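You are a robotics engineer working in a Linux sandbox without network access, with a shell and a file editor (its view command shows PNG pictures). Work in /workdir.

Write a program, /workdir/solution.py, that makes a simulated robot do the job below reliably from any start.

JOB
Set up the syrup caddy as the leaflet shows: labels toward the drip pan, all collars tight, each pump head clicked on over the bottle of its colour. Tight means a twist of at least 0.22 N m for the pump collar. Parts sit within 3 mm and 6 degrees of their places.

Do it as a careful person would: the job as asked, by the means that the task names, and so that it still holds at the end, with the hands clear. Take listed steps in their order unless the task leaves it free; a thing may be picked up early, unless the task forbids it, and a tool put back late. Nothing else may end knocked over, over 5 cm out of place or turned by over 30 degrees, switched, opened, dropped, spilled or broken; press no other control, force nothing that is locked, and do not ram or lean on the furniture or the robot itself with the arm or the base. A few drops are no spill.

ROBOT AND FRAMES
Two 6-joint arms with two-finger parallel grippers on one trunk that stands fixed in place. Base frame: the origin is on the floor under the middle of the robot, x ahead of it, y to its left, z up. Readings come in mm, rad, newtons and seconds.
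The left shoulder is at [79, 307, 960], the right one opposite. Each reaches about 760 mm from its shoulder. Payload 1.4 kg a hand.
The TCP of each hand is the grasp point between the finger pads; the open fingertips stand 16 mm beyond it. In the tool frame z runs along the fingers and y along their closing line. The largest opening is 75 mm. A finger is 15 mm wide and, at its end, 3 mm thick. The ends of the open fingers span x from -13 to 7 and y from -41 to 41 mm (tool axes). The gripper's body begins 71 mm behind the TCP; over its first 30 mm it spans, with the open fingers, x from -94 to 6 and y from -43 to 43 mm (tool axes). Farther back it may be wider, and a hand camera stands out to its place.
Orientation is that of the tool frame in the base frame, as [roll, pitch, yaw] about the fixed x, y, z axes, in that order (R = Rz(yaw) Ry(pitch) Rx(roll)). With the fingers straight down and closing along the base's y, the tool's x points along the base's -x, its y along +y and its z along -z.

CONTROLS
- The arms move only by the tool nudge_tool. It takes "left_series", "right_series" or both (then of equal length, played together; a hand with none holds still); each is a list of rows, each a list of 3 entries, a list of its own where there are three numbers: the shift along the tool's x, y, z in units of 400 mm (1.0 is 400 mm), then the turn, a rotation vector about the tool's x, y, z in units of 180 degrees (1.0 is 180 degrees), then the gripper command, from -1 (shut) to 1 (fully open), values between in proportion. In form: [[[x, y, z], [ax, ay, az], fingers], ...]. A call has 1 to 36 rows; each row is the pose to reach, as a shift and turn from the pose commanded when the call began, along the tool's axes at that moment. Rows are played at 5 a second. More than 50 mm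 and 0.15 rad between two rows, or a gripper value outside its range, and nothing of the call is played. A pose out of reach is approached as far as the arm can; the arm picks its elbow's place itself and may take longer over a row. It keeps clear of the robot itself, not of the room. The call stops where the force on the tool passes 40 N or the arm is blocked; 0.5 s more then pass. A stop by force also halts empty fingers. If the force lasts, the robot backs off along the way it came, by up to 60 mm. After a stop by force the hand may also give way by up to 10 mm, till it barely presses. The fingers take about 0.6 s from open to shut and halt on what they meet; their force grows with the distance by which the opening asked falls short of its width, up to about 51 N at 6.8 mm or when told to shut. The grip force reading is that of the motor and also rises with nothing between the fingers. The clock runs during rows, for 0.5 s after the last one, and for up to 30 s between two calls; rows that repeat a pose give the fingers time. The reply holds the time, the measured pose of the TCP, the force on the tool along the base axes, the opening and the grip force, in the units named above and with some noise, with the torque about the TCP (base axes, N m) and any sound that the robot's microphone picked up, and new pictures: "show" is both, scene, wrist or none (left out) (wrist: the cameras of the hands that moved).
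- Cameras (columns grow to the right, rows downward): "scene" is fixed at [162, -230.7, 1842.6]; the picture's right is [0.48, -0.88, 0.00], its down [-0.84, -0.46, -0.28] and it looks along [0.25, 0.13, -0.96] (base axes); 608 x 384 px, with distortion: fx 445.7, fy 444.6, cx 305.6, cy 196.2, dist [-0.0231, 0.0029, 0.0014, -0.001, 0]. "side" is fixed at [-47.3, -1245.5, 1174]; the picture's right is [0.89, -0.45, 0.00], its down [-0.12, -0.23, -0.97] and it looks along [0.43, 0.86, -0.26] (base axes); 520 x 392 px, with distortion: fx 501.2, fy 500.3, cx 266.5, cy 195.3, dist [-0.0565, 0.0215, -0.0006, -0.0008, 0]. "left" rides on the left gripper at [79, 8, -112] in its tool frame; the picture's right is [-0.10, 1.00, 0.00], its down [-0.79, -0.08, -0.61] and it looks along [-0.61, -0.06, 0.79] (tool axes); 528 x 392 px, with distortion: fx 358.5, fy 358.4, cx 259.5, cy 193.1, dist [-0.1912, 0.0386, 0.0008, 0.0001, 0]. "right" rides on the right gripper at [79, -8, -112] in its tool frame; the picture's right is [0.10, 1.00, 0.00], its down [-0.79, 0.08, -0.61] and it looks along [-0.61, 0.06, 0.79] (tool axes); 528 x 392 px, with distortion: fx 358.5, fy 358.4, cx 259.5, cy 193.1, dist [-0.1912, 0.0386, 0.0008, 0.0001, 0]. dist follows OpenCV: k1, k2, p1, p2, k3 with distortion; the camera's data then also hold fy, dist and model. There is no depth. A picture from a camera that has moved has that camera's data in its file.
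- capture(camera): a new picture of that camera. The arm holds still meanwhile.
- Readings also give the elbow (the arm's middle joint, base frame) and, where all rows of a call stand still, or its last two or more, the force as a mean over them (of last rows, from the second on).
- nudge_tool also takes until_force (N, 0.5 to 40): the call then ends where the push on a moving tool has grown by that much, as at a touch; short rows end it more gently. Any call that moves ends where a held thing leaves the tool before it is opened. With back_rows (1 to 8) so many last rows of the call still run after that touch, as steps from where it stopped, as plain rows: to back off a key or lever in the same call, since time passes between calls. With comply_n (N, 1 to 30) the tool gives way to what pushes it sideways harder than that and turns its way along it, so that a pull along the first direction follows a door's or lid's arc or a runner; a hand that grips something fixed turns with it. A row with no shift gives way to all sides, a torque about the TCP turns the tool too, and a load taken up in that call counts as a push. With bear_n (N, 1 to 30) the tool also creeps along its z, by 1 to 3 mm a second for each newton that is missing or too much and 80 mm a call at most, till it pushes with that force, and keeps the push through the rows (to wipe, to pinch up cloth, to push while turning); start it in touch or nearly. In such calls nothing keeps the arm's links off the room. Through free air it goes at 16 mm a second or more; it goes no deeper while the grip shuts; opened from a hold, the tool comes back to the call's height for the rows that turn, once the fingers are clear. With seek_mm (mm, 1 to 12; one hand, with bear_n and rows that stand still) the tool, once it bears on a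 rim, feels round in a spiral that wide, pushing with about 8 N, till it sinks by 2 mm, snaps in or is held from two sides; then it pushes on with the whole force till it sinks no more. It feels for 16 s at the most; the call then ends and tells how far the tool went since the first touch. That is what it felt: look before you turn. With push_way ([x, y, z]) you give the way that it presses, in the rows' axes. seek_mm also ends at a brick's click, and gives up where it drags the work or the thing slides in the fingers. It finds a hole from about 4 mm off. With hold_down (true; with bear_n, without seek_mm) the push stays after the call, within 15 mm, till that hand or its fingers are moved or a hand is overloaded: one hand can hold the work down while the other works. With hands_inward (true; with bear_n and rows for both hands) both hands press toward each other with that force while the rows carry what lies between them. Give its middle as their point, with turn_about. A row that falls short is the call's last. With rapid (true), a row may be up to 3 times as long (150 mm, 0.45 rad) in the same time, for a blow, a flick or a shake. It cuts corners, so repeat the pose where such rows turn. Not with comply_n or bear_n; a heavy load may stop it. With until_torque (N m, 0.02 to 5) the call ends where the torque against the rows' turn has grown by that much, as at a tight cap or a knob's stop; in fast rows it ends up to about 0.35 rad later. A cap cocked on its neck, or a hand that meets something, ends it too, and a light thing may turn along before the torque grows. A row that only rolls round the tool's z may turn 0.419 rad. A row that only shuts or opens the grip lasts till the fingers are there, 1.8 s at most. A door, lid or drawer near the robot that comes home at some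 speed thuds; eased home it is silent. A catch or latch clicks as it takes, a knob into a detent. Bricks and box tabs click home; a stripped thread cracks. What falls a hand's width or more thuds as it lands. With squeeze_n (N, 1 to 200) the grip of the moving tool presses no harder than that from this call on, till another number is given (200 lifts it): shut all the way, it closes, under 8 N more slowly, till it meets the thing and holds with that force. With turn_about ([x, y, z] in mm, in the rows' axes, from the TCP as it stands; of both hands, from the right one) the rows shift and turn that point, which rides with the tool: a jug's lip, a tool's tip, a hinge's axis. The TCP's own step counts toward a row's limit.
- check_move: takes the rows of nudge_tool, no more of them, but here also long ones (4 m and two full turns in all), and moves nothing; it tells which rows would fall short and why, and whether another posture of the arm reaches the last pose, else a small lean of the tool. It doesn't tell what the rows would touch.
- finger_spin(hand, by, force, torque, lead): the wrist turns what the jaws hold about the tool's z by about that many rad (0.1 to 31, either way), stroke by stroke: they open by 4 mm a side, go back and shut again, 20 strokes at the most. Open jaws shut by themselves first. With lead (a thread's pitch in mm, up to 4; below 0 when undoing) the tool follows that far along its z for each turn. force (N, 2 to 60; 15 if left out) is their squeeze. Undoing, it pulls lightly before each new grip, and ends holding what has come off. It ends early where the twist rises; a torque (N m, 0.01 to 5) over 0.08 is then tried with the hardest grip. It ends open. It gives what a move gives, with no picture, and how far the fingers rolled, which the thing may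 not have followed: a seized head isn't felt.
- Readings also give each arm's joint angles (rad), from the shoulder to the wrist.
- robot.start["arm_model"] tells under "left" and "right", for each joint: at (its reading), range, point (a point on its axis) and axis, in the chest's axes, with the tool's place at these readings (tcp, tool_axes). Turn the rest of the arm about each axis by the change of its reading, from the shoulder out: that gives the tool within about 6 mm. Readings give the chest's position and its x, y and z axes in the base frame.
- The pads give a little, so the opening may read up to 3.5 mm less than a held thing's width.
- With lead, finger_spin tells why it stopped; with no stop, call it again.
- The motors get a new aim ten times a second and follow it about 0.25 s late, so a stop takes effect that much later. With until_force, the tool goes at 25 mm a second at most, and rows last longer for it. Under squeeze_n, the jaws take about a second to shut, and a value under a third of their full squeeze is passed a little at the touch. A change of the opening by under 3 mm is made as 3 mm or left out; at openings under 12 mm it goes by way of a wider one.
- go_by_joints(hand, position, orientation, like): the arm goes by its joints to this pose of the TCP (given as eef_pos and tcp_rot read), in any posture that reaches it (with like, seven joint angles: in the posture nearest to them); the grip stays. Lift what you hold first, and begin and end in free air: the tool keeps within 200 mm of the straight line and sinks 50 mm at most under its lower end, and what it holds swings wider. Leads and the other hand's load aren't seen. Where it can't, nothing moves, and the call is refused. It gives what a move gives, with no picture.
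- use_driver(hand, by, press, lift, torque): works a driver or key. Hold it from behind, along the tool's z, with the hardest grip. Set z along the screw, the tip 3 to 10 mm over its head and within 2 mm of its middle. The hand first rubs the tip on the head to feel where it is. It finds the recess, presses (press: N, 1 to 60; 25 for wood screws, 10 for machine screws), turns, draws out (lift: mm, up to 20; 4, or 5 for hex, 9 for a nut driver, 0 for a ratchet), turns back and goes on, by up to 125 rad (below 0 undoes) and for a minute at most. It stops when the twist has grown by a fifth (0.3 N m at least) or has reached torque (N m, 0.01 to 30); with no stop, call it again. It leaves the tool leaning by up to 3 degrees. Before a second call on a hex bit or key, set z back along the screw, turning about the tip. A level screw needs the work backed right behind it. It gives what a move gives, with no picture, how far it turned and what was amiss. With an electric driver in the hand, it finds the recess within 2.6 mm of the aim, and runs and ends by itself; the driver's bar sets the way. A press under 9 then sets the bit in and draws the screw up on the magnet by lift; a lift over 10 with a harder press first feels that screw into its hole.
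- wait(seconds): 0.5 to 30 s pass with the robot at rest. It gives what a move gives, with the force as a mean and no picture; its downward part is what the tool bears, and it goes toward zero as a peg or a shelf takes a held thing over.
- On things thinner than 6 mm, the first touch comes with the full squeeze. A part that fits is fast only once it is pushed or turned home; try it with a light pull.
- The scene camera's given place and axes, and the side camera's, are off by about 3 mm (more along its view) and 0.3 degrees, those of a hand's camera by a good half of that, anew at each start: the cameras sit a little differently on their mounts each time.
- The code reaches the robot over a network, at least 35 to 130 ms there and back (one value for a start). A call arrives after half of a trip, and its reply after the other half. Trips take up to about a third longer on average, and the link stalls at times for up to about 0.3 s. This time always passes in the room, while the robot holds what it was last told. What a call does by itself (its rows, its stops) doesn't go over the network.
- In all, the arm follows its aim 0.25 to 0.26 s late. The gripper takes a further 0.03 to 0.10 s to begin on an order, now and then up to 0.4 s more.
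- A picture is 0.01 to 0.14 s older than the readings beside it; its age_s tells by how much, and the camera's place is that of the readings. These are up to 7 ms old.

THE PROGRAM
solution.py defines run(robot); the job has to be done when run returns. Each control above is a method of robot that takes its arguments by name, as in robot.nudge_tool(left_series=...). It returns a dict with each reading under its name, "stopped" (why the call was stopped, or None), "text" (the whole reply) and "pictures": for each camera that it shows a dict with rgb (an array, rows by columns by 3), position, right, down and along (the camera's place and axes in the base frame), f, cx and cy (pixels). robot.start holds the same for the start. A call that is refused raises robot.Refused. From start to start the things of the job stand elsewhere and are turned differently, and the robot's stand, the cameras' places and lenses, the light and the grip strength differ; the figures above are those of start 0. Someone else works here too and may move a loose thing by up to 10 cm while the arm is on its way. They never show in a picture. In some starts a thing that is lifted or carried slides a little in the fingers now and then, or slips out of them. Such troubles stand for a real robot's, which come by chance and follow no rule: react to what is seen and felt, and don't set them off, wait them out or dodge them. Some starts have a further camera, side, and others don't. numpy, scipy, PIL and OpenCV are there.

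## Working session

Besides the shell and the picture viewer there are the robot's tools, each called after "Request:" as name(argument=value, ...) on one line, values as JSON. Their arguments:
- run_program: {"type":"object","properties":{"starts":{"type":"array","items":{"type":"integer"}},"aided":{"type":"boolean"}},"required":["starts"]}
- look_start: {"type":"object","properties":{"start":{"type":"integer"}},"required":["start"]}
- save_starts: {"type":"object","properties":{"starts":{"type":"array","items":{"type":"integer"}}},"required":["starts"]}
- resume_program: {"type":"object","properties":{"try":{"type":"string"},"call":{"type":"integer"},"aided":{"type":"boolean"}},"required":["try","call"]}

Start 0 reads:
clock: 0.0
left_eef_pos: [292.8, 411.6, 979.0]
left_tcp_rot: [3.126, -0.016, -3.136]
left_ft_force: [0.1, 0.0, 0.1]
left_moment: [0.01, 0.01, -0.02]
left_width: 75.0
left_gripper_force: 0.1
left_joint angles: [-0.374, 0.108, 0.0, 1.719, 1.325, 1.592, -0.367]
left_elbow: [105.0, 318.1, 1222.0]
right_eef_pos: [217.8, -505.8, 1034.5]
right_tcp_rot: [-3.119, 0.002, 3.137]
right_ft_force: [-0.1, 0.3, -0.3]
right_moment: [-0.02, 0.01, 0.0]
right_width: 75.0
right_gripper_force: 0.1
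right_joint angles: [-0.785, 0.065, 0.0, 1.541, 1.518, 1.587, -0.782]
right_elbow: [86.3, -325.9, 1223.0]
chest position: [-0.1, -0.0, 960.1]
chest axes: [[1.0, -0.0004, 0.0], [0.0004, 1.0, 0.0], [0.0, 0.0, 1.0]]
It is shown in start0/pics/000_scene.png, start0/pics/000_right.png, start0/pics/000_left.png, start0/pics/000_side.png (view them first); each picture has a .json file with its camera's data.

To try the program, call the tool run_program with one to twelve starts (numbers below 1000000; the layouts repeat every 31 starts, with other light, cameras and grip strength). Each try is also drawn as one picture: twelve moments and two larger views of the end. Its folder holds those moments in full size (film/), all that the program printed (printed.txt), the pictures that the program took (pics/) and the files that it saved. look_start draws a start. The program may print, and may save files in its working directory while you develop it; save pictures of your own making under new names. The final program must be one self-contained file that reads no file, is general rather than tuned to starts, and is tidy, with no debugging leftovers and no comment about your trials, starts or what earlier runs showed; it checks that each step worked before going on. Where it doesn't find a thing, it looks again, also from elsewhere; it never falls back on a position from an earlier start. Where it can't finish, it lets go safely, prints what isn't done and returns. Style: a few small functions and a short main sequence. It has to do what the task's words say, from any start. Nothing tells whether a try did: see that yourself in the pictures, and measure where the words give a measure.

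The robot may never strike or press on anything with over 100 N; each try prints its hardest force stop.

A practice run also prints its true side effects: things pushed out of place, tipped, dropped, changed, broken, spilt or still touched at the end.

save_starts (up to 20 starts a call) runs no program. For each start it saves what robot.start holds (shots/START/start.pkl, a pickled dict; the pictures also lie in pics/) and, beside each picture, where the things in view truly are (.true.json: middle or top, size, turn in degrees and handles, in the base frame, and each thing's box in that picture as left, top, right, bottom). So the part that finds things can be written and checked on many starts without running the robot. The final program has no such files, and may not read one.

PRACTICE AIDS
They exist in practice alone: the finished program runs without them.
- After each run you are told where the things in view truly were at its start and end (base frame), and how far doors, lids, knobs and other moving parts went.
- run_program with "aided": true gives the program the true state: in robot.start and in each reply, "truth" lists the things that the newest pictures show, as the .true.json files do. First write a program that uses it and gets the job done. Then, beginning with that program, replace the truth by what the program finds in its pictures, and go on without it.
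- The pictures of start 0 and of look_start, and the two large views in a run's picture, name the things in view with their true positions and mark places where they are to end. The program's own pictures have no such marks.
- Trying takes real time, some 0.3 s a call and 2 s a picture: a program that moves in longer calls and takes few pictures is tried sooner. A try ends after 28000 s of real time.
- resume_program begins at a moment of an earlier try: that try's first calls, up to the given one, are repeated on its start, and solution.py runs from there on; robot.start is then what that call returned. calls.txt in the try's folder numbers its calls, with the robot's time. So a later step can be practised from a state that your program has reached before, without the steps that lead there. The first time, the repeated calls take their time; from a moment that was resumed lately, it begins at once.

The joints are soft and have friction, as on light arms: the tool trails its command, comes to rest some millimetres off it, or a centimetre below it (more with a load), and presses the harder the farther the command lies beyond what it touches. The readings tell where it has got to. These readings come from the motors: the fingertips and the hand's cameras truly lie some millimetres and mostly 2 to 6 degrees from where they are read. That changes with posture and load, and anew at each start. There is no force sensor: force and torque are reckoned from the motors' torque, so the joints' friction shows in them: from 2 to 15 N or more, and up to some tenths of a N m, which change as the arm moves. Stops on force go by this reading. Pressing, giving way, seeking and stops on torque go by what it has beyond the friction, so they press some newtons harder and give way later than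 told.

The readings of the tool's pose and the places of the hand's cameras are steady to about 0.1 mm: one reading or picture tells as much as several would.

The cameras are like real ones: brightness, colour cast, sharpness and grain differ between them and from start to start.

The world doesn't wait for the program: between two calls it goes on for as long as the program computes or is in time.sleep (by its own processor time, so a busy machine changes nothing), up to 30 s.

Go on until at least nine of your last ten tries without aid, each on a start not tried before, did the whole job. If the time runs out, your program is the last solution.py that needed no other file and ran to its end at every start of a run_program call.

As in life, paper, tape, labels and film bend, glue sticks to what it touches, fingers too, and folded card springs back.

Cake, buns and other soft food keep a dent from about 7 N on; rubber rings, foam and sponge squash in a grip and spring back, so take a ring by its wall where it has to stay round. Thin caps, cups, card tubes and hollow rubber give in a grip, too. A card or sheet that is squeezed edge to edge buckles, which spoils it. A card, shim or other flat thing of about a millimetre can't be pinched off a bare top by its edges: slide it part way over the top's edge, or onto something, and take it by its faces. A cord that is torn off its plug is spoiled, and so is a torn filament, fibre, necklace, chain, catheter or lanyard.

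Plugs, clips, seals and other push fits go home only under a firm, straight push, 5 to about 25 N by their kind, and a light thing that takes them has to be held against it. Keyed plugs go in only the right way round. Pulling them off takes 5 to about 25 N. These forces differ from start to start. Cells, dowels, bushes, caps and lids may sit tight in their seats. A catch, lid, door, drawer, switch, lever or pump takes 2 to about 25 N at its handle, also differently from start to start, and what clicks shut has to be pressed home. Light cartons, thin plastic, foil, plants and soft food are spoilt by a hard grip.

```bash
cd /workdir; ls -laR . | head -50; cat start0/pics/*.json; nproc; free -g; python3 --version
```

```text
.:
total 16
drwxr-xr-x  4 agent agent 4096 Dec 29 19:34 .
drwxr-xr-x 22 root  root  4096 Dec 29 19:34 ..
drwxr-xr-x  2 agent agent 4096 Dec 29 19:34 pics
drwxr-xr-x  3 agent agent 4096 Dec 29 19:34 start0

./pics:
total 8
drwxr-xr-x 2 agent agent 4096 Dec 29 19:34 .
drwxr-xr-x 4 agent agent 4096 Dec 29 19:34 ..

./start0:
total 12
drwxr-xr-x 3 agent agent 4096 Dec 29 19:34 .
drwxr-xr-x 4 agent agent 4096 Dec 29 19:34 ..
drwxr-xr-x 2 agent agent 4096 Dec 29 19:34 pics

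./start0/pics:
total 1276
drwxr-xr-x 2 agent agent   4096 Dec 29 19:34 .
drwxr-xr-x 3 agent agent   4096 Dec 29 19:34 ..
-rw-r--r-- 1 agent agent    274 Jan  1  1970 000_left.json
-rw-r--r-- 1 agent agent 252747 Jan  1  1970 000_left.png
-rw-r--r-- 1 agent agent    274 Jan  1  1970 000_right.json
-rw-r--r-- 1 agent agent 318515 Jan  1  1970 000_right.png
-rw-r--r-- 1 agent agent    274 Jan  1  1970 000_scene.json
-rw-r--r-- 1 agent agent 388106 Jan  1  1970 000_scene.png
-rw-r--r-- 1 agent agent    277 Jan  1  1970 000_side.json
-rw-r--r-- 1 agent agent 316188 Jan  1  1970 000_side.png
{"position": [215.8, 416.4, 1094.0], "right": [0.0921, 0.9957, 0.0136], "down": [0.7976, -0.082, 0.5976], "along": [0.5962, -0.0442, -0.8016], "f": 358.5, "cx": 259.5, "cy": 193.1, "fy": 358.4, "dist": [-0.1912, 0.0386, 0.0008, 0.0001, 0], "model": "radial", "age_s": 0.048}{"position": [138.8, -511.1, 1147.0], "right": [-0.0919, 0.9955, -0.0238], "down": [0.786, 0.0872, 0.612], "along": [0.6114, 0.0376, -0.7905], "f": 358.5, "cx": 259.5, "cy": 193.1, "fy": 358.4, "dist": [-0.1912, 0.0386, 0.0008, 0.0001, 0], "model": "radial", "age_s": 0.045}{"position": [162.0, -230.7, 1842.6], "right": [0.4763, -0.8793, 0.0], "down": [-0.8435, -0.4569, -0.2825], "along": [0.2484, 0.1346, -0.9593], "f": 445.7, "cx": 305.6, "cy": 196.2, "fy": 444.6, "dist": [-0.0231, 0.0029, 0.0014, -0.001, 0], "model": "radial", "age_s": 0.05}{"position": [-47.3, -1245.5, 1174.0], "right": [0.8935, -0.4491, 0.0], "down": [-0.1153, -0.2295, -0.9665], "along": [0.434, 0.8635, -0.2568], "f": 501.2, "cx": 266.5, "cy": 195.3, "fy": 500.3, "dist": [-0.0565, 0.0215, -0.0006, -0.0008, 0], "model": "radial", "age_s": 0.064}2
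               total        used        free      shared  buff/cache   available
Mem:               3           0           3           0           0           3
Swap:              0           0           0
Python 3.13.15
```

View /workdir/start0/pics/000_scene.png

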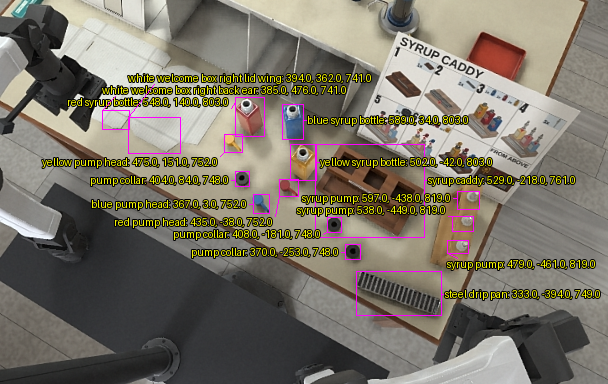

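View /workdir/start0/pics/000_right.png

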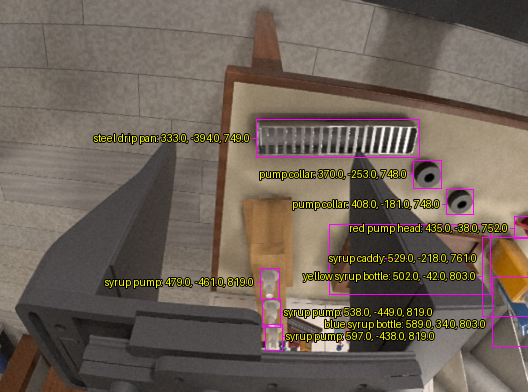

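View /workdir/start0/pics/000_left.png

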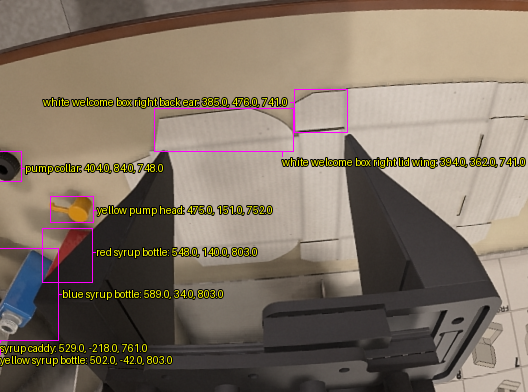

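View /workdir/start0/pics/000_side.png

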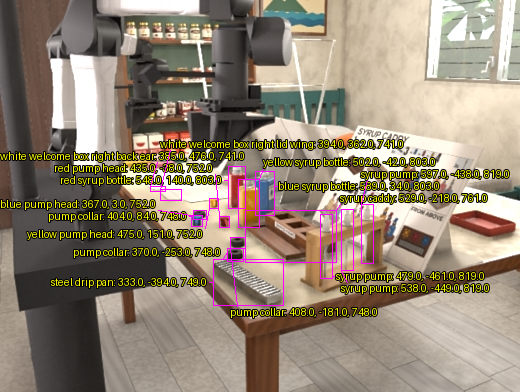

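Request:
save_starts(starts=[0,1,2,3,4,5,6,7,8,9,10,11,12,13,14,15,16,17,18,19])

```text
shots/0: start.pkl, pics/000_scene.true.json, pics/000_right.true.json, pics/000_left.true.json, pics/000_side.true.json
shots/1: start.pkl, pics/000_scene.true.json, pics/000_right.true.json, pics/000_left.true.json, pics/000_side.true.json
shots/2: start.pkl, pics/000_scene.true.json, pics/000_right.true.json, pics/000_left.true.json, pics/000_side.true.json
shots/3: start.pkl, pics/000_scene.true.json, pics/000_right.true.json, pics/000_left.true.json, pics/000_side.true.json
shots/4: start.pkl, pics/000_scene.true.json, pics/000_right.true.json, pics/000_left.true.json, pics/000_side.true.json
shots/5: start.pkl, pics/000_scene.true.json, pics/000_right.true.json, pics/000_left.true.json, pics/000_side.true.json
shots/6: start.pkl, pics/000_scene.true.json, pics/000_right.true.json, pics/000_left.true.json, pics/000_side.true.json
shots/7: start.pkl, pics/000_scene.true.json, pics/000_right.true.json, pics/000_left.true.json, pics/000_side.true.json
shots/8: start.pkl, pics/000_scene.true.json, pics/000_right.true.json, pics/000_left.true.json, pics/000_side.true.json
shots/9: start.pkl, pics/000_scene.true.json, pics/000_right.true.json, pics/000_left.true.json, pics/000_side.true.json
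shots/10: start.pkl, pics/000_scene.true.json, pics/000_right.true.json, pics/000_left.true.json, pics/000_side.true.json
shots/11: start.pkl, pics/000_scene.true.json, pics/000_right.true.json, pics/000_left.true.json, pics/000_side.true.json
shots/12: start.pkl, pics/000_scene.true.json, pics/000_right.true.json, pics/000_left.true.json, pics/000_side.true.json
shots/13: start.pkl, pics/000_scene.true.json, pics/000_right.true.json, pics/000_left.true.json, pics/000_side.true.json
shots/14: start.pkl, pics/000_scene.true.json, pics/000_right.true.json, pics/000_left.true.json, pics/000_side.true.json
shots/15: start.pkl, pics/000_scene.true.json, pics/000_right.true.json, pics/000_left.true.json, pics/000_side.true.json
shots/16: start.pkl, pics/000_scene.true.json, pics/000_right.true.json, pics/000_left.true.json, pics/000_side.true.json
shots/17: start.pkl, pics/000_scene.true.json, pics/000_right.true.json, pics/000_left.true.json, pics/000_side.true.json
shots/18: start.pkl, pics/000_scene.true.json, pics/000_right.true.json, pics/000_left.true.json, pics/000_side.true.json
shots/19: start.pkl, pics/000_scene.true.json, pics/000_right.true.json, pics/000_left.true.json, pics/000_side.true.json
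```

```bash
cd /workdir; ls -R shots/0; cat shots/0/pics/000_scene.true.json; echo; python3 -c "
import pickle,pprint
d=pickle.load(open('shots/0/start.pkl','rb'))
for k,v in d.items():
    if k=='pictures':
        for c,p in v.items():
            print(c,{a:(b if a!='rgb' else b.shape) for a,b in p.items()})
    else: print(k,v)
"; pip list 2>/dev/null
```

```text
shots/0:
pics
start.pkl

shots/0/pics:
000_left.json
000_left.png
000_left.true.json
000_right.json
000_right.png
000_right.true.json
000_scene.json
000_scene.png
000_scene.true.json
000_side.json
000_side.png
000_side.true.json
{"time_s": 0.0, "things": [{"name": "syrup caddy", "centre": [529.0, -218.0, 761.0], "size": [240.0, 130.0, 42.0], "yaw": -92.0, "tilt": 0, "foot_top_z": [740.0, 782.0], "box": [315, 144, 424, 237]}, {"name": "yellow syrup bottle", "centre": [502.0, -42.0, 803.0], "size": [46.0, 46.0, 126.0], "yaw": 173.0, "tilt": 0, "foot_top_z": [740.0, 866.0], "box": [290, 144, 316, 180]}, {"name": "syrup pump", "centre": [479.0, -461.0, 819.0], "size": [24.0, 24.0, 134.0], "yaw": -79.0, "tilt": 0, "foot_top_z": [752.0, 886.0], "box": [447, 240, 468, 253]}, {"name": "red syrup bottle", "centre": [548.0, 140.0, 803.0], "size": [46.0, 46.0, 126.0], "yaw": 167.0, "tilt": 0, "foot_top_z": [740.0, 866.0], "box": [235, 97, 264, 136]}, {"name": "syrup pump", "centre": [538.0, -449.0, 819.0], "size": [24.0, 24.0, 134.0], "yaw": -79.0, "tilt": 0, "foot_top_z": [752.0, 886.0], "box": [452, 216, 473, 231]}, {"name": "blue syrup bottle", "centre": [589.0, 34.0, 803.0], "size": [46.0, 46.0, 126.0], "yaw": 38.0, "tilt": 0, "foot_top_z": [740.0, 866.0], "box": [282, 104, 303, 139]}, {"name": "syrup pump", "centre": [597.0, -438.0, 819.0], "size": [24.0, 24.0, 134.0], "yaw": -79.0, "tilt": 0, "foot_top_z": [752.0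, 886.0], "box": [457, 191, 479, 209]}, {"name": "steel drip pan", "centre": [333.0, -394.0, 749.0], "size": [200.0, 40.0, 18.0], "yaw": 99.0, "tilt": 0, "foot_top_z": [740.0, 758.0], "box": [356, 271, 441, 315]}, {"name": "pump collar", "centre": [404.0, 84.0, 748.0], "size": [36.0, 35.0, 16.0], "yaw": -157.0, "tilt": 0, "foot_top_z": [740.0, 755.0], "box": [235, 171, 249, 186]}, {"name": "yellow pump head", "centre": [475.0, 151.0, 752.0], "size": [27.0, 56.0, 25.0], "yaw": -18.0, "tilt": 0, "foot_top_z": [740.0, 765.0], "box": [224, 134, 242, 152]}, {"name": "pump collar", "centre": [370.0, -253.0, 748.0], "size": [36.0, 35.0, 16.0], "yaw": 165.0, "tilt": 0, "foot_top_z": [740.0, 755.0], "box": [345, 244, 360, 259]}, {"name": "red pump head", "centre": [435.0, -38.0, 752.0], "size": [27.0, 56.0, 25.0], "yaw": -11.0, "tilt": 0, "foot_top_z": [740.0, 765.0], "box": [279, 179, 298, 196]}, {"name": "pump collar", "centre": [408.0, -181.0, 748.0], "size": [36.0, 35.0, 16.0], "yaw": -61.0, "tilt": 0, "foot_top_z": [740.0, 755.0], "box": [327, 217, 341, 232]}, {"name": "blue pump head", "centre": [367.0, 3.0, 752.0], "size": [27.0, 56.0, 25.0], "yaw": -20.0, "tilt": 0, "foot_top_z": [740.0, 765.0], "box": [253, 194, 269, 213]}, {"name": "white welcome box right back ear", "centre": [385.0, 476.0, 741.0], "handles": [[389.0, 456.0, 741.0]], "moves": "turns", "axis": [-1.0, 0.0, 0.0], "pivot": [384.0, 503.0, 741.0], "now": 0.0, "shut_open": [90.0, 0.0], "box": [102, 110, 129, 129]}, {"name": "white welcome box right lid wing", "centre": [394.0, 362.0, 741.0], "handles": [[381.0, 351.0, 741.0]], "moves": "turns", "axis": [0.0, 1.0, 0.0], "pivot": [413.0, 365.0, 741.0], "now": 0.0, "shut_open": [90.0, 0.0], "box": [128, 117, 180, 153]}]}
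stopped None
text clock: 0.0
left_eef_pos: [292.8, 411.6, 979.0]
left_tcp_rot: [3.126, -0.016, -3.136]
left_ft_force: [0.1, 0.0, 0.1]
left_moment: [0.01, 0.01, -0.02]
left_width: 75.0
left_gripper_force: 0.1
left_joint angles: [-0.374, 0.108, 0.0, 1.719, 1.325, 1.592, -0.367]
left_elbow: [105.0, 318.1, 1222.0]
right_eef_pos: [217.8, -505.8, 1034.5]
right_tcp_rot: [-3.119, 0.002, 3.137]
right_ft_force: [-0.1, 0.3, -0.3]
right_moment: [-0.02, 0.01, 0.0]
right_width: 75.0
right_gripper_force: 0.1
right_joint angles: [-0.785, 0.065, 0.0, 1.541, 1.518, 1.587, -0.782]
right_elbow: [86.3, -325.9, 1223.0]
chest position: [-0.1, -0.0, 960.1]
chest axes: [[1.0, -0.0004, 0.0], [0.0004, 1.0, 0.0], [0.0, 0.0, 1.0]]
clock 0.0
left_eef_pos [292.8, 411.6, 979.0]
left_tcp_rot [3.126, -0.016, -3.136]
left_ft_force [0.1, 0.0, 0.1]
left_moment [0.01, 0.01, -0.02]
left_width 75.0
left_gripper_force 0.1
left_joint angles [-0.374, 0.108, 0.0, 1.719, 1.325, 1.592, -0.367]
left_elbow [105.0, 318.1, 1222.0]
right_eef_pos [217.8, -505.8, 1034.5]
right_tcp_rot [-3.119, 0.002, 3.137]
right_ft_force [-0.1, 0.3, -0.3]
right_moment [-0.02, 0.01, 0.0]
right_width 75.0
right_gripper_force 0.1
right_joint angles [-0.785, 0.065, 0.0, 1.541, 1.518, 1.587, -0.782]
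right_elbow [86.3, -325.9, 1223.0]
chest position [-0.1, -0.0, 960.1]
chest axes [[1.0, -0.0004, 0.0], [0.0004, 1.0, 0.0], [0.0, 0.0, 1.0]]
scene {'position': array([ 162. , -230.7, 1842.6]), 'right': array([ 0.4763, -0.8793,  0.    ]), 'down': array([-0.8435, -0.4569, -0.2825]), 'along': array([ 0.2484,  0.1346, -0.9593]), 'f': 445.7, 'cx': 305.6, 'cy': 196.2, 'fy': 444.6, 'dist': array([-0.0231,  0.0029,  0.0014, -0.001 ,  0.    ]), 'model': 'radial', 'age_s': 0.05, 'rgb': (384, 608, 3)}
right {'position': array([ 138.8, -511.1, 1147. ]), 'right': array([-0.0919,  0.9955, -0.0238]), 'down': array([0.786 , 0.0872, 0.612 ]), 'along': array([ 0.6114,  0.0376, -0.7905]), 'f': 358.5, 'cx': 259.5, 'cy': 193.1, 'fy': 358.4, 'dist': array([-1.912e-01,  3.860e-02,  8.000e-04,  1.000e-04,  0.000e+00]), 'model': 'radial', 'age_s': 0.045, 'rgb': (392, 528, 3)}
left {'position': array([ 215.8,  416.4, 1094. ]), 'right': array([0.0921, 0.9957, 0.0136]), 'down': array([ 0.7976, -0.082 ,  0.5976]), 'along': array([ 0.5962, -0.0442, -0.8016]), 'f': 358.5, 'cx': 259.5, 'cy': 193.1, 'fy': 358.4, 'dist': array([-1.912e-01,  3.860e-02,  8.000e-04,  1.000e-04,  0.000e+00]), 'model': 'radial', 'age_s': 0.048, 'rgb': (392, 528, 3)}
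side {'position': array([  -47.3, -1245.5,  1174. ]), 'right': array([ 0.8935, -0.4491,  0.    ]), 'down': array([-0.1153, -0.2295, -0.9665]), 'along': array([ 0.434 ,  0.8635, -0.2568]), 'f': 501.2, 'cx': 266.5, 'cy': 195.3, 'fy': 500.3, 'dist': array([-0.0565,  0.0215, -0.0006, -0.0008,  0.    ]), 'model': 'radial', 'age_s': 0.064, 'rgb': (392, 520, 3)}
arm_model {'left': {'at': [-0.37315, 0.10769, 0.00017, 1.71845, 1.32523, 1.59139, -0.36687], 'range': [[-2.58309, 3.01942], [-1.53589, 2.05949], [0.0, 0.0], [0.03491, 3.05433], [-1.53589, 1.53589], [0.03491, 3.10669], [-2.05949, 2.05949]], 'point': [[60.0, 300.0, -40.9], [78.6, 307.3, 0.0], [78.6, 307.3, 0.0], [105.1, 317.6, 262.5], [339.9, 409.5, 258.6], [376.0, 423.7, 184.3], [338.7, 409.9, 149.4]], 'axis': [[0.0, 0.0, -1.0], [-0.3645, 0.9312, 0.0], [0.0, 0.0, 0.0], [-0.3645, 0.9312, 0.0], [-0.3645, 0.9312, 0.0], [0.9312, 0.3645, -0.0098], [0.0166, -0.0157, 0.9997]], 'slides': [False, False, False, False, False, False, False], 'tcp': [292.5, 411.6, 19.1], 'tool_axes': [[-0.9998, -0.0063, 0.0165], [-0.006, 0.9999, 0.0158], [-0.0166, 0.0157, -0.9997]]}, 'right': {'at': [-0.7861, 0.0644, 0.0, 1.5413, 1.51774, 1.58581, -0.78121], 'range': [[-2.58309, 3.01942], [-1.53589, 2.05949], [0.0, 0.0], [0.03491, 3.05433], [-1.53589, 1.53589], [0.03491, 3.10669], [-2.05949, 2.05949]], 'point': [[60.0, -300.0, -40.9], [74.2, -314.1, 0.0], [74.2, -314.1, 0.0], [86.2, -326.2, 263.5], [260.7, -500.9, 314.9], [289.5, -529.8, 241.6], [261.7, -502.7, 205.6]], 'axis': [[0.0, 0.0, 1.0], [0.7076, 0.7067, 0.0], [0.0, 0.0, 0.0], [0.7076, 0.7067, 0.0], [0.7076, 0.7067, 0.0], [-0.7065, 0.7074, -0.0182], [0.0023, -0.0235, -0.9997]], 'slides': [False, False, False, False, False, False, False], 'tcp': [218.0, -505.5, 74.5], 'tool_axes': [[-1.0, 0.0049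, -0.0024], [0.005, 0.9997, -0.0235], [0.0023, -0.0235, -0.9997]]}}
```

Request:
save_starts(starts=[20,21,22,23,24,25,26,27,28,29,30,31,32,33,34,35,36,37,38,39])

```text
shots/20: start.pkl, pics/000_scene.true.json, pics/000_right.true.json, pics/000_left.true.json, pics/000_side.true.json
shots/21: start.pkl, pics/000_scene.true.json, pics/000_right.true.json, pics/000_left.true.json, pics/000_side.true.json
shots/22: start.pkl, pics/000_scene.true.json, pics/000_right.true.json, pics/000_left.true.json, pics/000_side.true.json
shots/23: start.pkl, pics/000_scene.true.json, pics/000_right.true.json, pics/000_left.true.json, pics/000_side.true.json
shots/24: start.pkl, pics/000_scene.true.json, pics/000_right.true.json, pics/000_left.true.json, pics/000_side.true.json
shots/25: start.pkl, pics/000_scene.true.json, pics/000_right.true.json, pics/000_left.true.json, pics/000_side.true.json
shots/26: start.pkl, pics/000_scene.true.json, pics/000_right.true.json, pics/000_left.true.json, pics/000_side.true.json
shots/27: start.pkl, pics/000_scene.true.json, pics/000_right.true.json, pics/000_left.true.json, pics/000_side.true.json
shots/28: start.pkl, pics/000_scene.true.json, pics/000_right.true.json, pics/000_left.true.json, pics/000_side.true.json
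shots/29: start.pkl, pics/000_scene.true.json, pics/000_right.true.json, pics/000_left.true.json, pics/000_side.true.json
shots/30: start.pkl, pics/000_scene.true.json, pics/000_right.true.json, pics/000_left.true.json, pics/000_side.true.json
shots/31: start.pkl, pics/000_scene.true.json, pics/000_right.true.json, pics/000_left.true.json, pics/000_side.true.json
shots/32: start.pkl, pics/000_scene.true.json, pics/000_right.true.json, pics/000_left.true.json, pics/000_side.true.json
shots/33: start.pkl, pics/000_scene.true.json, pics/000_right.true.json, pics/000_left.true.json, pics/000_side.true.json
shots/34: start.pkl, pics/000_scene.true.json, pics/000_right.true.json, pics/000_left.true.json, pics/000_side.true.json
shots/35: start.pkl, pics/000_scene.true.json, pics/000_right.true.json, pics/000_left.true.json, pics/000_side.true.json
shots/36: start.pkl, pics/000_scene.true.json, pics/000_right.true.json, pics/000_left.true.json, pics/000_side.true.json
shots/37: start.pkl, pics/000_scene.true.json, pics/000_right.true.json, pics/000_left.true.json, pics/000_side.true.json
shots/38: start.pkl, pics/000_scene.true.json, pics/000_right.true.json, pics/000_left.true.json, pics/000_side.true.json
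shots/39: start.pkl, pics/000_scene.true.json, pics/000_right.true.json, pics/000_left.true.json, pics/000_side.true.json
```

```bash
cd /workdir; mkdir -p view; python3 -c "
import cv2, numpy as np, pickle
print(cv2.__version__)
d=pickle.load(open('shots/0/start.pkl','rb'))
im=d['scene']['rgb'][...,::-1]
cv2.imwrite('view/a.png',cv2.resize(im[20:340,200:600],None,fx=4,fy=4,interpolation=cv2.INTER_CUBIC))
im=d['side']['rgb'][...,::-1]
cv2.imwrite('view/b.png',cv2.resize(im[110:330,170:520],None,fx=4,fy=4,interpolation=cv2.INTER_CUBIC))
"; which gcc g++ clang; python3 -c "import numba" ; python3 -c "import torch"; python3 -c "import sklearn";  python3 -c "import matplotlib"; python3 -c "import scipy; print(scipy.__version__)"
```

```text
4.12.0
1.16.1Traceback (most recent call last):
  File "<string>", line 5, in <module>
    im=d['scene']['rgb'][...,::-1]
       ~^^^^^^^^^
KeyError: 'scene'
which: no gcc in (/usr/local/sbin:/usr/local/bin:/usr/sbin:/usr/bin:/sbin:/bin)
which: no g++ in (/usr/local/sbin:/usr/local/bin:/usr/sbin:/usr/bin:/sbin:/bin)
which: no clang in (/usr/local/sbin:/usr/local/bin:/usr/sbin:/usr/bin:/sbin:/bin)
Traceback (most recent call last):
  File "<string>", line 1, in <module>
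    import numba
ModuleNotFoundError: No module named 'numba'
Traceback (most recent call last):
  File "<string>", line 1, in <module>
    import torch
ModuleNotFoundError: No module named 'torch'
Traceback (most recent call last):
  File "<string>", line 1, in <module>
    import sklearn
ModuleNotFoundError: No module named 'sklearn'
Traceback (most recent call last):
  File "<string>", line 1, in <module>
    import matplotlib
ModuleNotFoundError: No module named 'matplotlib'
```

View /workdir/view/a.png

```text
The path /workdir/view/a.png does not exist. Please provide a valid path.
```

View /workdir/view/b.png

```text
The path /workdir/view/b.png does not exist. Please provide a valid path.
```

```bash
cd /workdir; mkdir -p view; python3 -c "
import cv2, numpy as np, pickle
d=pickle.load(open('shots/0/start.pkl','rb'))['pictures']
im=d['scene']['rgb'][...,::-1]
cv2.imwrite('view/a.png',cv2.resize(im[20:340,200:600],None,fx=4,fy=4,interpolation=cv2.INTER_CUBIC))
im=d['side']['rgb'][...,::-1]
cv2.imwrite('view/b.png',cv2.resize(im[110:330,170:520],None,fx=4,fy=4,interpolation=cv2.INTER_CUBIC))
"
```

```text
(no output)
```

View /workdir/view/a.png

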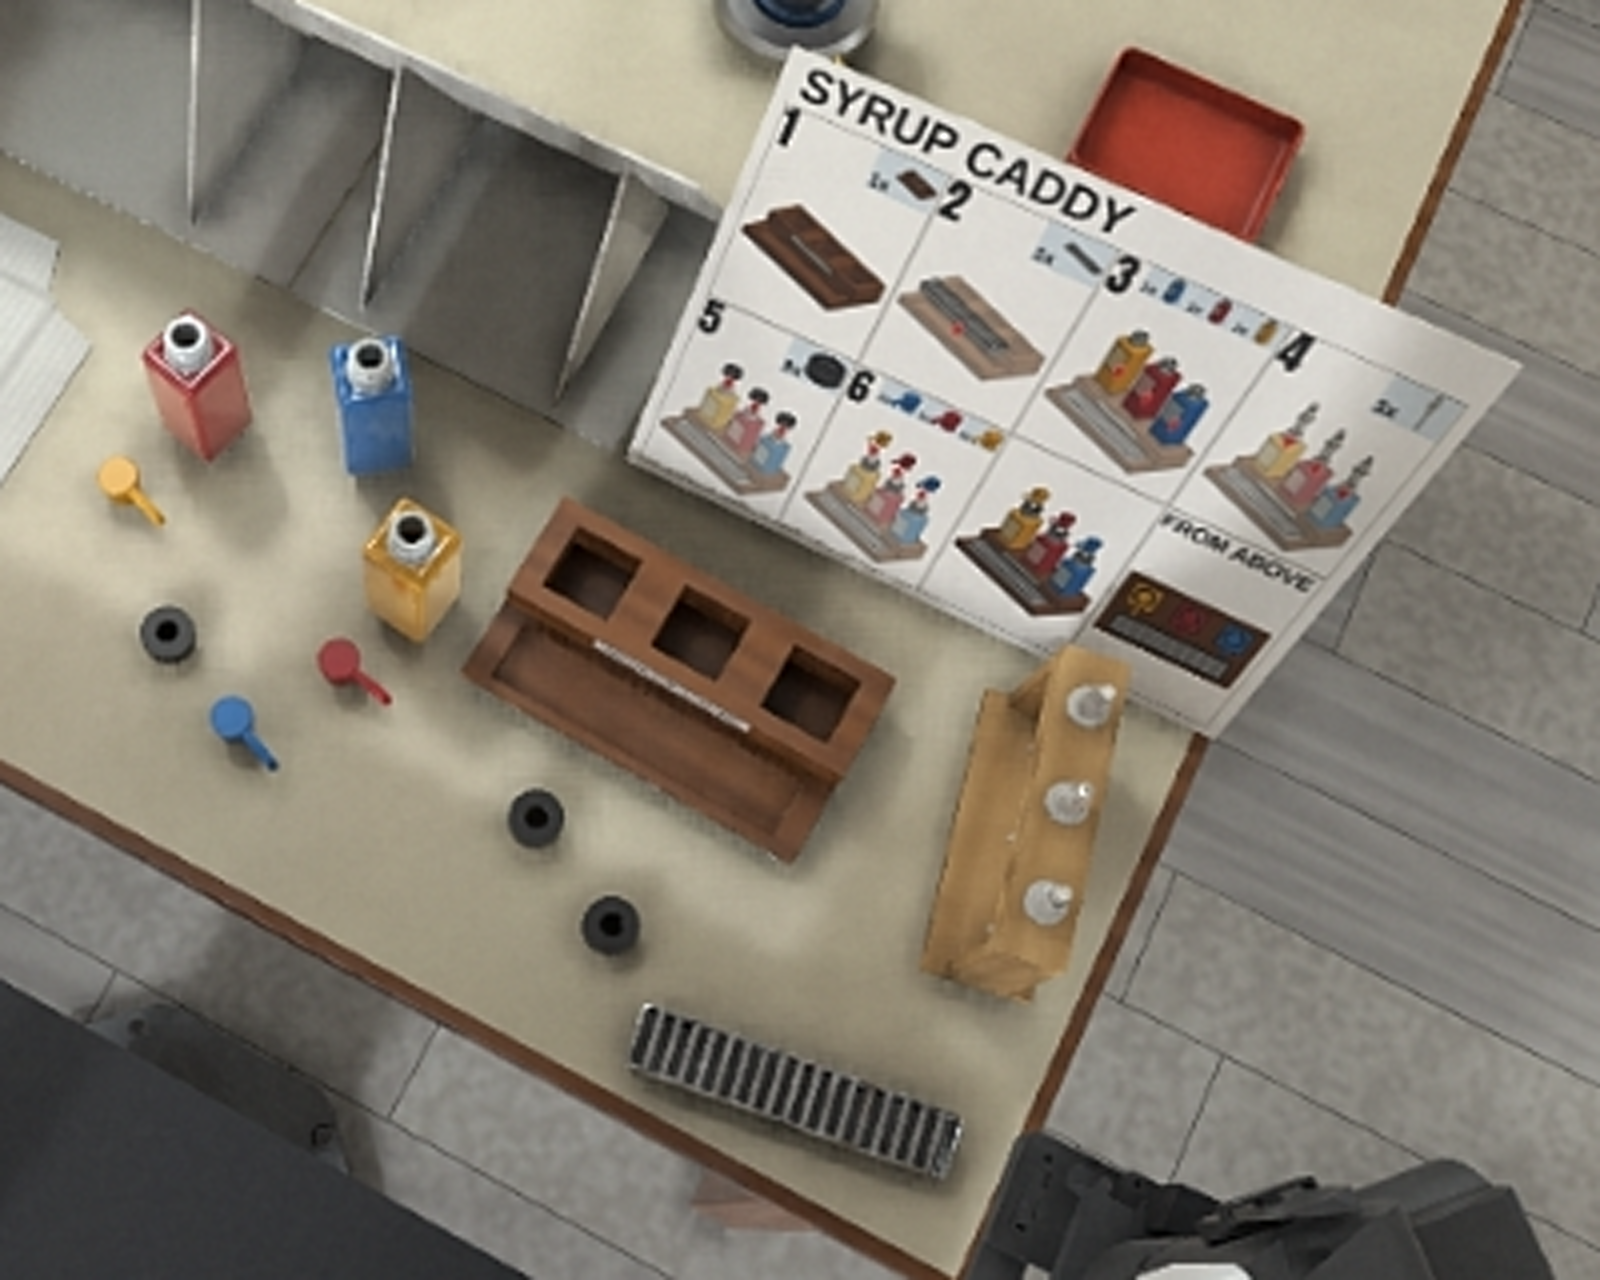

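View /workdir/view/b.png

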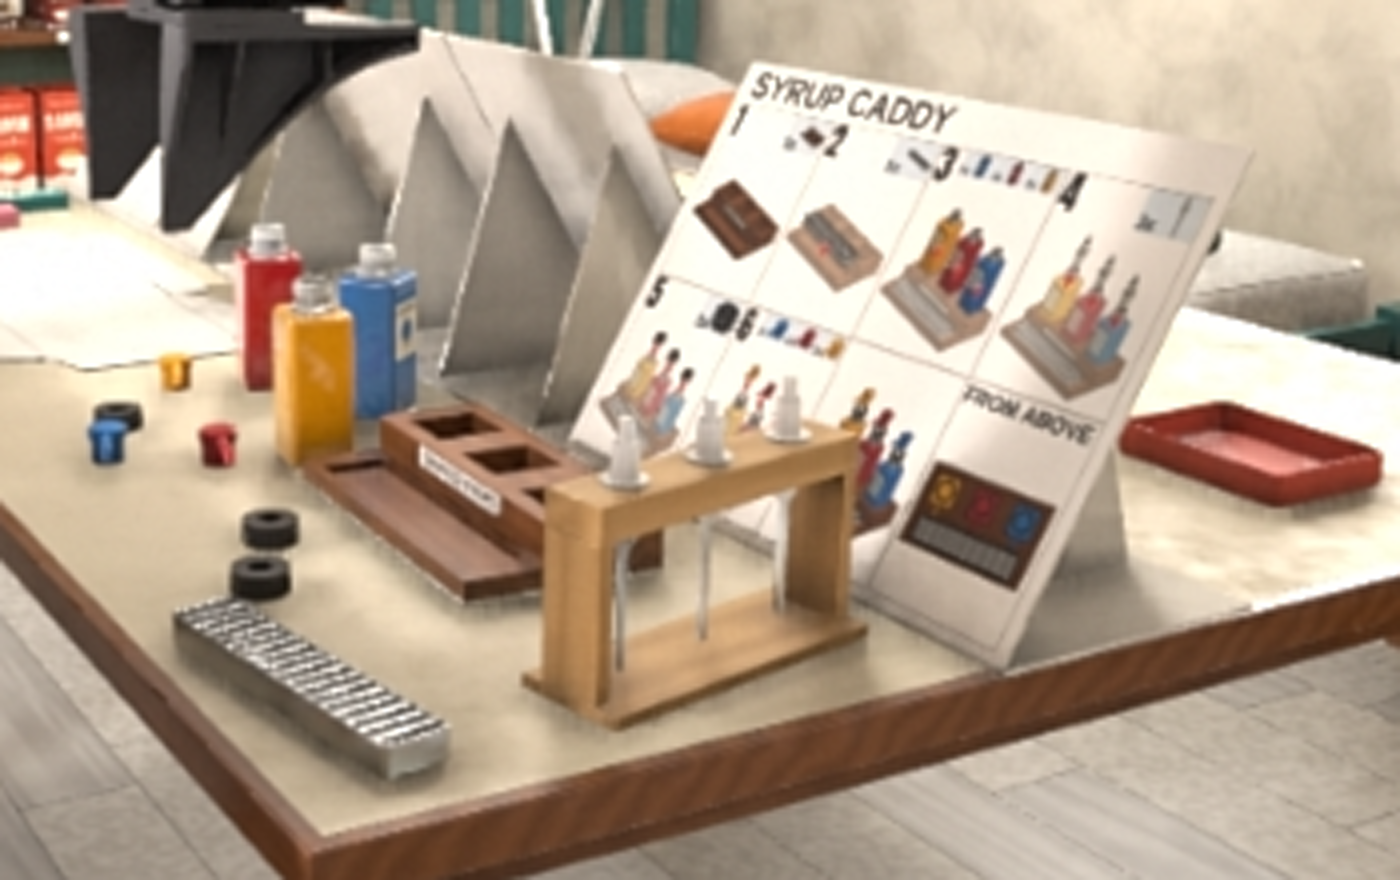

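```bash
cd /workdir; python3 -c "
import cv2, numpy as np, pickle
for g in range(4):
    ims=[]
    for s in range(g*9,g*9+9):
        d=pickle.load(open(f'shots/{s}/start.pkl','rb'))['pictures']
        im=d['scene']['rgb'][...,::-1].copy()
        im=cv2.resize(im,(608,384))
        cv2.putText(im,str(s),(5,25),0,0.9,(0,255,255),2)
        ims.append(im)
    cv2.imwrite(f'view/m{g}.png',np.vstack([np.hstack(ims[i*3:i*3+3]) for i in range(3)]))
for s in range(40):
    D=pickle.load(open(f'shots/{s}/start.pkl','rb'));d=D['pictures']
    print(s,list(d),d['scene']['rgb'].shape,d['scene']['position'],d['scene']['along'],d['scene']['f'],d['left']['f'],d['left']['rgb'].shape,D['chest position'],D['left_eef_pos'],D['right_eef_pos'])
"
```

```text
0 ['scene', 'right', 'left', 'side'] (384, 608, 3) [ 162.  -230.7 1842.6] [ 0.2484  0.1346 -0.9593] 445.7 358.5 (392, 528, 3) [-0.1, -0.0, 960.1] [292.8, 411.6, 979.0] [217.8, -505.8, 1034.5]
1 ['scene', 'right', 'left', 'side'] (384, 608, 3) [ 657.8  108.6 1826.2] [-0.2088 -0.1623 -0.9644] 438.5 358.5 (392, 528, 3) [-0.0, 0.0, 960.1] [320.0, 107.1, 981.6] [335.4, -207.2, 981.3]
2 ['scene', 'right', 'left', 'side'] (384, 608, 3) [ 348.   196.6 1834.9] [ 0.0821 -0.2514 -0.9644] 330.3 358.5 (392, 528, 3) [0.0, -0.0, 960.0] [269.6, 452.9, 979.6] [292.4, -152.6, 983.1]
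3 ['scene', 'right', 'left', 'side'] (384, 608, 3) [ 216.4 -252.1 1856.6] [ 0.2775  0.2983 -0.9132] 450.9 358.5 (392, 528, 3) [-0.1, -0.1, 959.9] [330.3, 265.0, 981.7] [299.5, -399.4, 979.5]
4 ['scene', 'right', 'left', 'side'] (384, 608, 3) [ -75.9   71.3 2168.1] [ 0.3197 -0.0607 -0.9456] 509.1 358.5 (392, 528, 3) [-0.1, 0.2, 959.9] [281.4, 430.1, 979.3] [298.6, -148.1, 981.2]
5 ['scene', 'right', 'left', 'side'] (384, 608, 3) [ 533.7   57.  1827. ] [-0.1435 -0.0574 -0.988 ] 442.0 358.5 (392, 528, 3) [-0.0, 0.0, 959.9] [297.2, 149.4, 1024.8] [300.3, -143.1, 981.8]
6 ['scene', 'right', 'left', 'side'] (384, 608, 3) [ 321.4  -22.1 1868.2] [ 0.0295 -0.0652 -0.9974] 361.6 358.5 (392, 528, 3) [-0.1, -0.1, 959.9] [288.0, 425.7, 978.6] [283.1, -177.3, 1008.7]
7 ['scene', 'right', 'left', 'side'] (384, 608, 3) [ 500.7  345.  1790.2] [-0.117  -0.3023 -0.946 ] 416.5 358.5 (392, 528, 3) [0.0, -0.3, 959.9] [289.9, 165.8, 1031.8] [311.4, -118.5, 981.8]
8 ['scene', 'right', 'left', 'side'] (384, 608, 3) [  85.3 -311.7 1817.8] [ 0.3372  0.1386 -0.9312] 480.3 358.5 (392, 528, 3) [-0.0, 0.0, 960.1] [272.4, 43.2, 981.9] [318.0, -300.6, 1026.8]
9 ['scene', 'right', 'left', 'side'] (384, 608, 3) [ 710.3   67.3 2109.3] [-0.2553 -0.109  -0.9607] 509.1 358.5 (392, 528, 3) [-0.1, -0.0, 960.0] [315.4, 107.1, 981.8] [303.0, -141.4, 1013.0]
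10 ['scene', 'right', 'left', 'side'] (384, 608, 3) [ 154.1  173.8 1853.5] [ 0.272  -0.1462 -0.9511] 438.8 358.5 (392, 528, 3) [-0.1, 0.0, 960.0] [230.6, 502.6, 980.0] [288.8, -425.9, 1003.1]
11 ['scene', 'right', 'left', 'side'] (384, 608, 3) [ 108.6  -81.7 2174.9] [ 0.263   0.1159 -0.9578] 509.1 358.5 (392, 528, 3) [0.2, 0.1, 960.0] [251.1, 478.4, 978.9] [308.0, -131.5, 981.6]
12 ['scene', 'right', 'left', 'side'] (384, 608, 3) [ 683.7  669.6 1408.2] [-0.3534 -0.6882 -0.6336] 373.8 358.5 (392, 528, 3) [-0.1, -0.0, 959.9] [316.6, 102.9, 982.5] [261.0, -462.5, 980.2]
13 ['scene', 'right', 'left', 'side'] (384, 608, 3) [ 140.1   45.6 1885.1] [ 0.2432 -0.0259 -0.9696] 449.4 358.5 (392, 528, 3) [-0.0, 0.1, 960.1] [276.8, 441.5, 979.8] [296.8, -154.5, 1012.0]
14 ['scene', 'right', 'left', 'side'] (384, 608, 3) [ 119.2 -212.7 1833.9] [ 0.2795  0.1926 -0.9406] 478.2 358.5 (392, 528, 3) [-0.1, 0.1, 959.8] [269.5, 451.4, 978.7] [282.9, -171.7, 1026.0]
15 ['scene', 'right', 'left', 'side'] (384, 608, 3) [ 100.2   -8.9 1826. ] [ 0.3697 -0.0202 -0.9289] 432.3 358.5 (392, 528, 3) [-0.1, -0.1, 960.1] [273.2, 449.0, 978.8] [251.8, -479.4, 979.2]
16 ['scene', 'right', 'left', 'side'] (384, 608, 3) [ 179.3  -28.  1858.6] [ 0.2944 -0.0193 -0.9555] 445.1 358.5 (392, 528, 3) [-0.1, -0.0, 960.0] [286.9, 426.2, 977.8] [325.8, -224.0, 981.3]
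17 ['scene', 'right', 'left', 'side'] (384, 608, 3) [ 219.3 -572.9 1670.1] [ 0.2237  0.5751 -0.7869] 445.7 358.5 (392, 528, 3) [0.1, 0.0, 960.0] [308.7, 135.4, 981.5] [250.3, -476.6, 980.3]
18 ['scene', 'right', 'left', 'side'] (384, 608, 3) [ 717.4  -17.2 1794.1] [-0.3509  0.0395 -0.9356] 433.9 358.5 (392, 528, 3) [0.1, 0.0, 960.0] [309.2, 122.0, 982.6] [312.7, -124.2, 981.5]
19 ['scene', 'right', 'left', 'side'] (384, 608, 3) [ 460.6  191.4 1860.8] [-0.0377 -0.2334 -0.9717] 381.4 358.5 (392, 528, 3) [-0.1, -0.2, 959.9] [268.7, 458.5, 979.6] [292.7, -160.1, 981.5]
20 ['scene', 'right', 'left', 'side'] (384, 608, 3) [ 663.2  248.7 1769. ] [-0.162  -0.2534 -0.9537] 335.4 358.5 (392, 528, 3) [-0.0, 0.0, 959.9] [316.9, 240.6, 981.4] [270.6, -66.7, 1010.7]
21 ['scene', 'right', 'left', 'side'] (384, 608, 3) [ 205.3 -122.7 1792.1] [ 0.2848  0.0871 -0.9546] 509.1 358.5 (392, 528, 3) [-0.1, -0.0, 960.1] [259.6, 465.8, 1029.1] [316.2, -112.4, 982.0]
22 ['scene', 'right', 'left', 'side'] (384, 608, 3) [  99.4 -200.  2142.7] [ 0.2579  0.1952 -0.9463] 509.1 358.5 (392, 528, 3) [0.0, 0.0, 959.9] [262.3, 462.5, 979.2] [311.5, -119.2, 981.6]
23 ['scene', 'right', 'left', 'side'] (384, 608, 3) [ 6.6050e+02 -1.2000e+00  1.8231e+03] [-0.2839 -0.0849 -0.9551] 478.4 358.5 (392, 528, 3) [-0.0, -0.1, 960.1] [271.9, 46.3, 982.0] [327.7, -217.3, 981.3]
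24 ['scene', 'right', 'left', 'side'] (384, 608, 3) [ 518.4  -81.  1898.9] [-0.149   0.0177 -0.9887] 481.7 358.5 (392, 528, 3) [0.1, 0.0, 960.0] [294.7, 404.1, 979.6] [330.0, -217.8, 1001.9]
25 ['scene', 'right', 'left', 'side'] (384, 608, 3) [ 249.4 -248.6 1860.9] [ 0.1845  0.1551 -0.9705] 409.9 358.5 (392, 528, 3) [-0.1, -0.0, 960.0] [278.6, 438.6, 977.6] [244.4, -485.8, 979.3]
26 ['scene', 'right', 'left', 'side'] (384, 608, 3) [ 506.7  207.8 1887.9] [-0.0213 -0.1982 -0.9799] 401.5 358.5 (392, 528, 3) [-0.2, -0.0, 960.2] [237.5, 492.0, 979.7] [282.5, -431.3, 978.3]
27 ['scene', 'right', 'left', 'side'] (384, 608, 3) [ 229.8 -298.8 1790. ] [ 0.208   0.2719 -0.9396] 404.7 358.5 (392, 528, 3) [0.1, 0.1, 960.0] [296.1, 158.6, 1004.7] [257.3, -461.9, 979.2]
28 ['scene', 'right', 'left', 'side'] (384, 608, 3) [ 129.8 -179.8 1817.1] [ 0.3051  0.1684 -0.9373] 509.1 358.5 (392, 528, 3) [0.0, 0.1, 960.1] [269.0, 452.2, 1010.0] [297.9, -149.8, 981.7]
29 ['scene', 'right', 'left', 'side'] (384, 608, 3) [ 753.3  -30.8 1768.8] [-0.3237  0.0268 -0.9458] 509.1 358.5 (392, 528, 3) [-0.0, -0.1, 960.0] [302.0, 140.0, 982.1] [319.2, -106.4, 981.8]
30 ['scene', 'right', 'left', 'side'] (384, 608, 3) [ 461.5 -121.2 1929.9] [-0.068  -0.0098 -0.9976] 434.5 358.5 (392, 528, 3) [0.1, 0.0, 960.1] [308.1, 379.4, 981.3] [316.4, -366.6, 1009.5]
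31 ['scene', 'right', 'left', 'side'] (384, 608, 3) [ 196.6 -130.7 1857. ] [ 0.2227  0.0714 -0.9723] 443.0 358.5 (392, 528, 3) [-0.1, 0.1, 960.0] [291.6, 411.1, 979.9] [330.1, -269.5, 981.6]
32 ['scene', 'right', 'left', 'side'] (384, 608, 3) [ 627.2  175.7 1821.7] [-0.1877 -0.2233 -0.9565] 404.3 358.5 (392, 528, 3) [-0.1, 0.1, 959.9] [316.6, 104.4, 982.7] [320.9, -228.9, 981.5]
33 ['scene', 'right', 'left', 'side'] (384, 608, 3) [ 550.1   41.8 1852.3] [-0.1507 -0.0441 -0.9876] 446.7 358.5 (392, 528, 3) [0.0, 0.1, 960.3] [271.9, 452.5, 979.1] [302.3, -130.9, 983.0]
34 ['scene', 'right', 'left', 'side'] (384, 608, 3) [ 169.2 -228.9 1854.9] [ 0.3157  0.2731 -0.9087] 473.2 358.5 (392, 528, 3) [0.1, -0.2, 960.2] [307.2, 248.5, 1027.3] [298.5, -400.7, 979.4]
35 ['scene', 'right', 'left', 'side'] (384, 608, 3) [ -66.4   48.3 2172.2] [ 0.3653 -0.0554 -0.9292] 509.1 358.5 (392, 528, 3) [-0.0, 0.1, 959.9] [282.8, 430.6, 978.8] [296.6, -154.0, 981.6]
36 ['scene', 'right', 'left', 'side'] (384, 608, 3) [  70.7 -232.9 2151.5] [ 0.2603  0.2009 -0.9444] 509.1 358.5 (392, 528, 3) [0.0, -0.1, 960.0] [264.6, 458.1, 978.7] [314.4, -113.4, 982.0]
37 ['scene', 'right', 'left', 'side'] (384, 608, 3) [ 410.   220.3 1851.8] [-0.0486 -0.2738 -0.9606] 395.0 358.5 (392, 528, 3) [0.0, -0.1, 959.9] [289.2, 426.2, 1016.6] [344.0, -274.5, 982.1]
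38 ['scene', 'right', 'left', 'side'] (384, 608, 3) [ 171.7 -159.3 1845.8] [ 0.2962  0.2291 -0.9273] 507.7 358.5 (392, 528, 3) [-0.1, -0.1, 959.9] [257.8, 467.9, 979.4] [299.6, -146.3, 981.4]
39 ['scene', 'right', 'left', 'side'] (384, 608, 3) [ 185.8 -388.1 1818. ] [ 0.2276  0.2334 -0.9454] 434.2 358.5 (392, 528, 3) [-0.2, -0.1, 959.9] [275.1, 16.4, 982.2] [298.2, -258.1, 1034.1]
```

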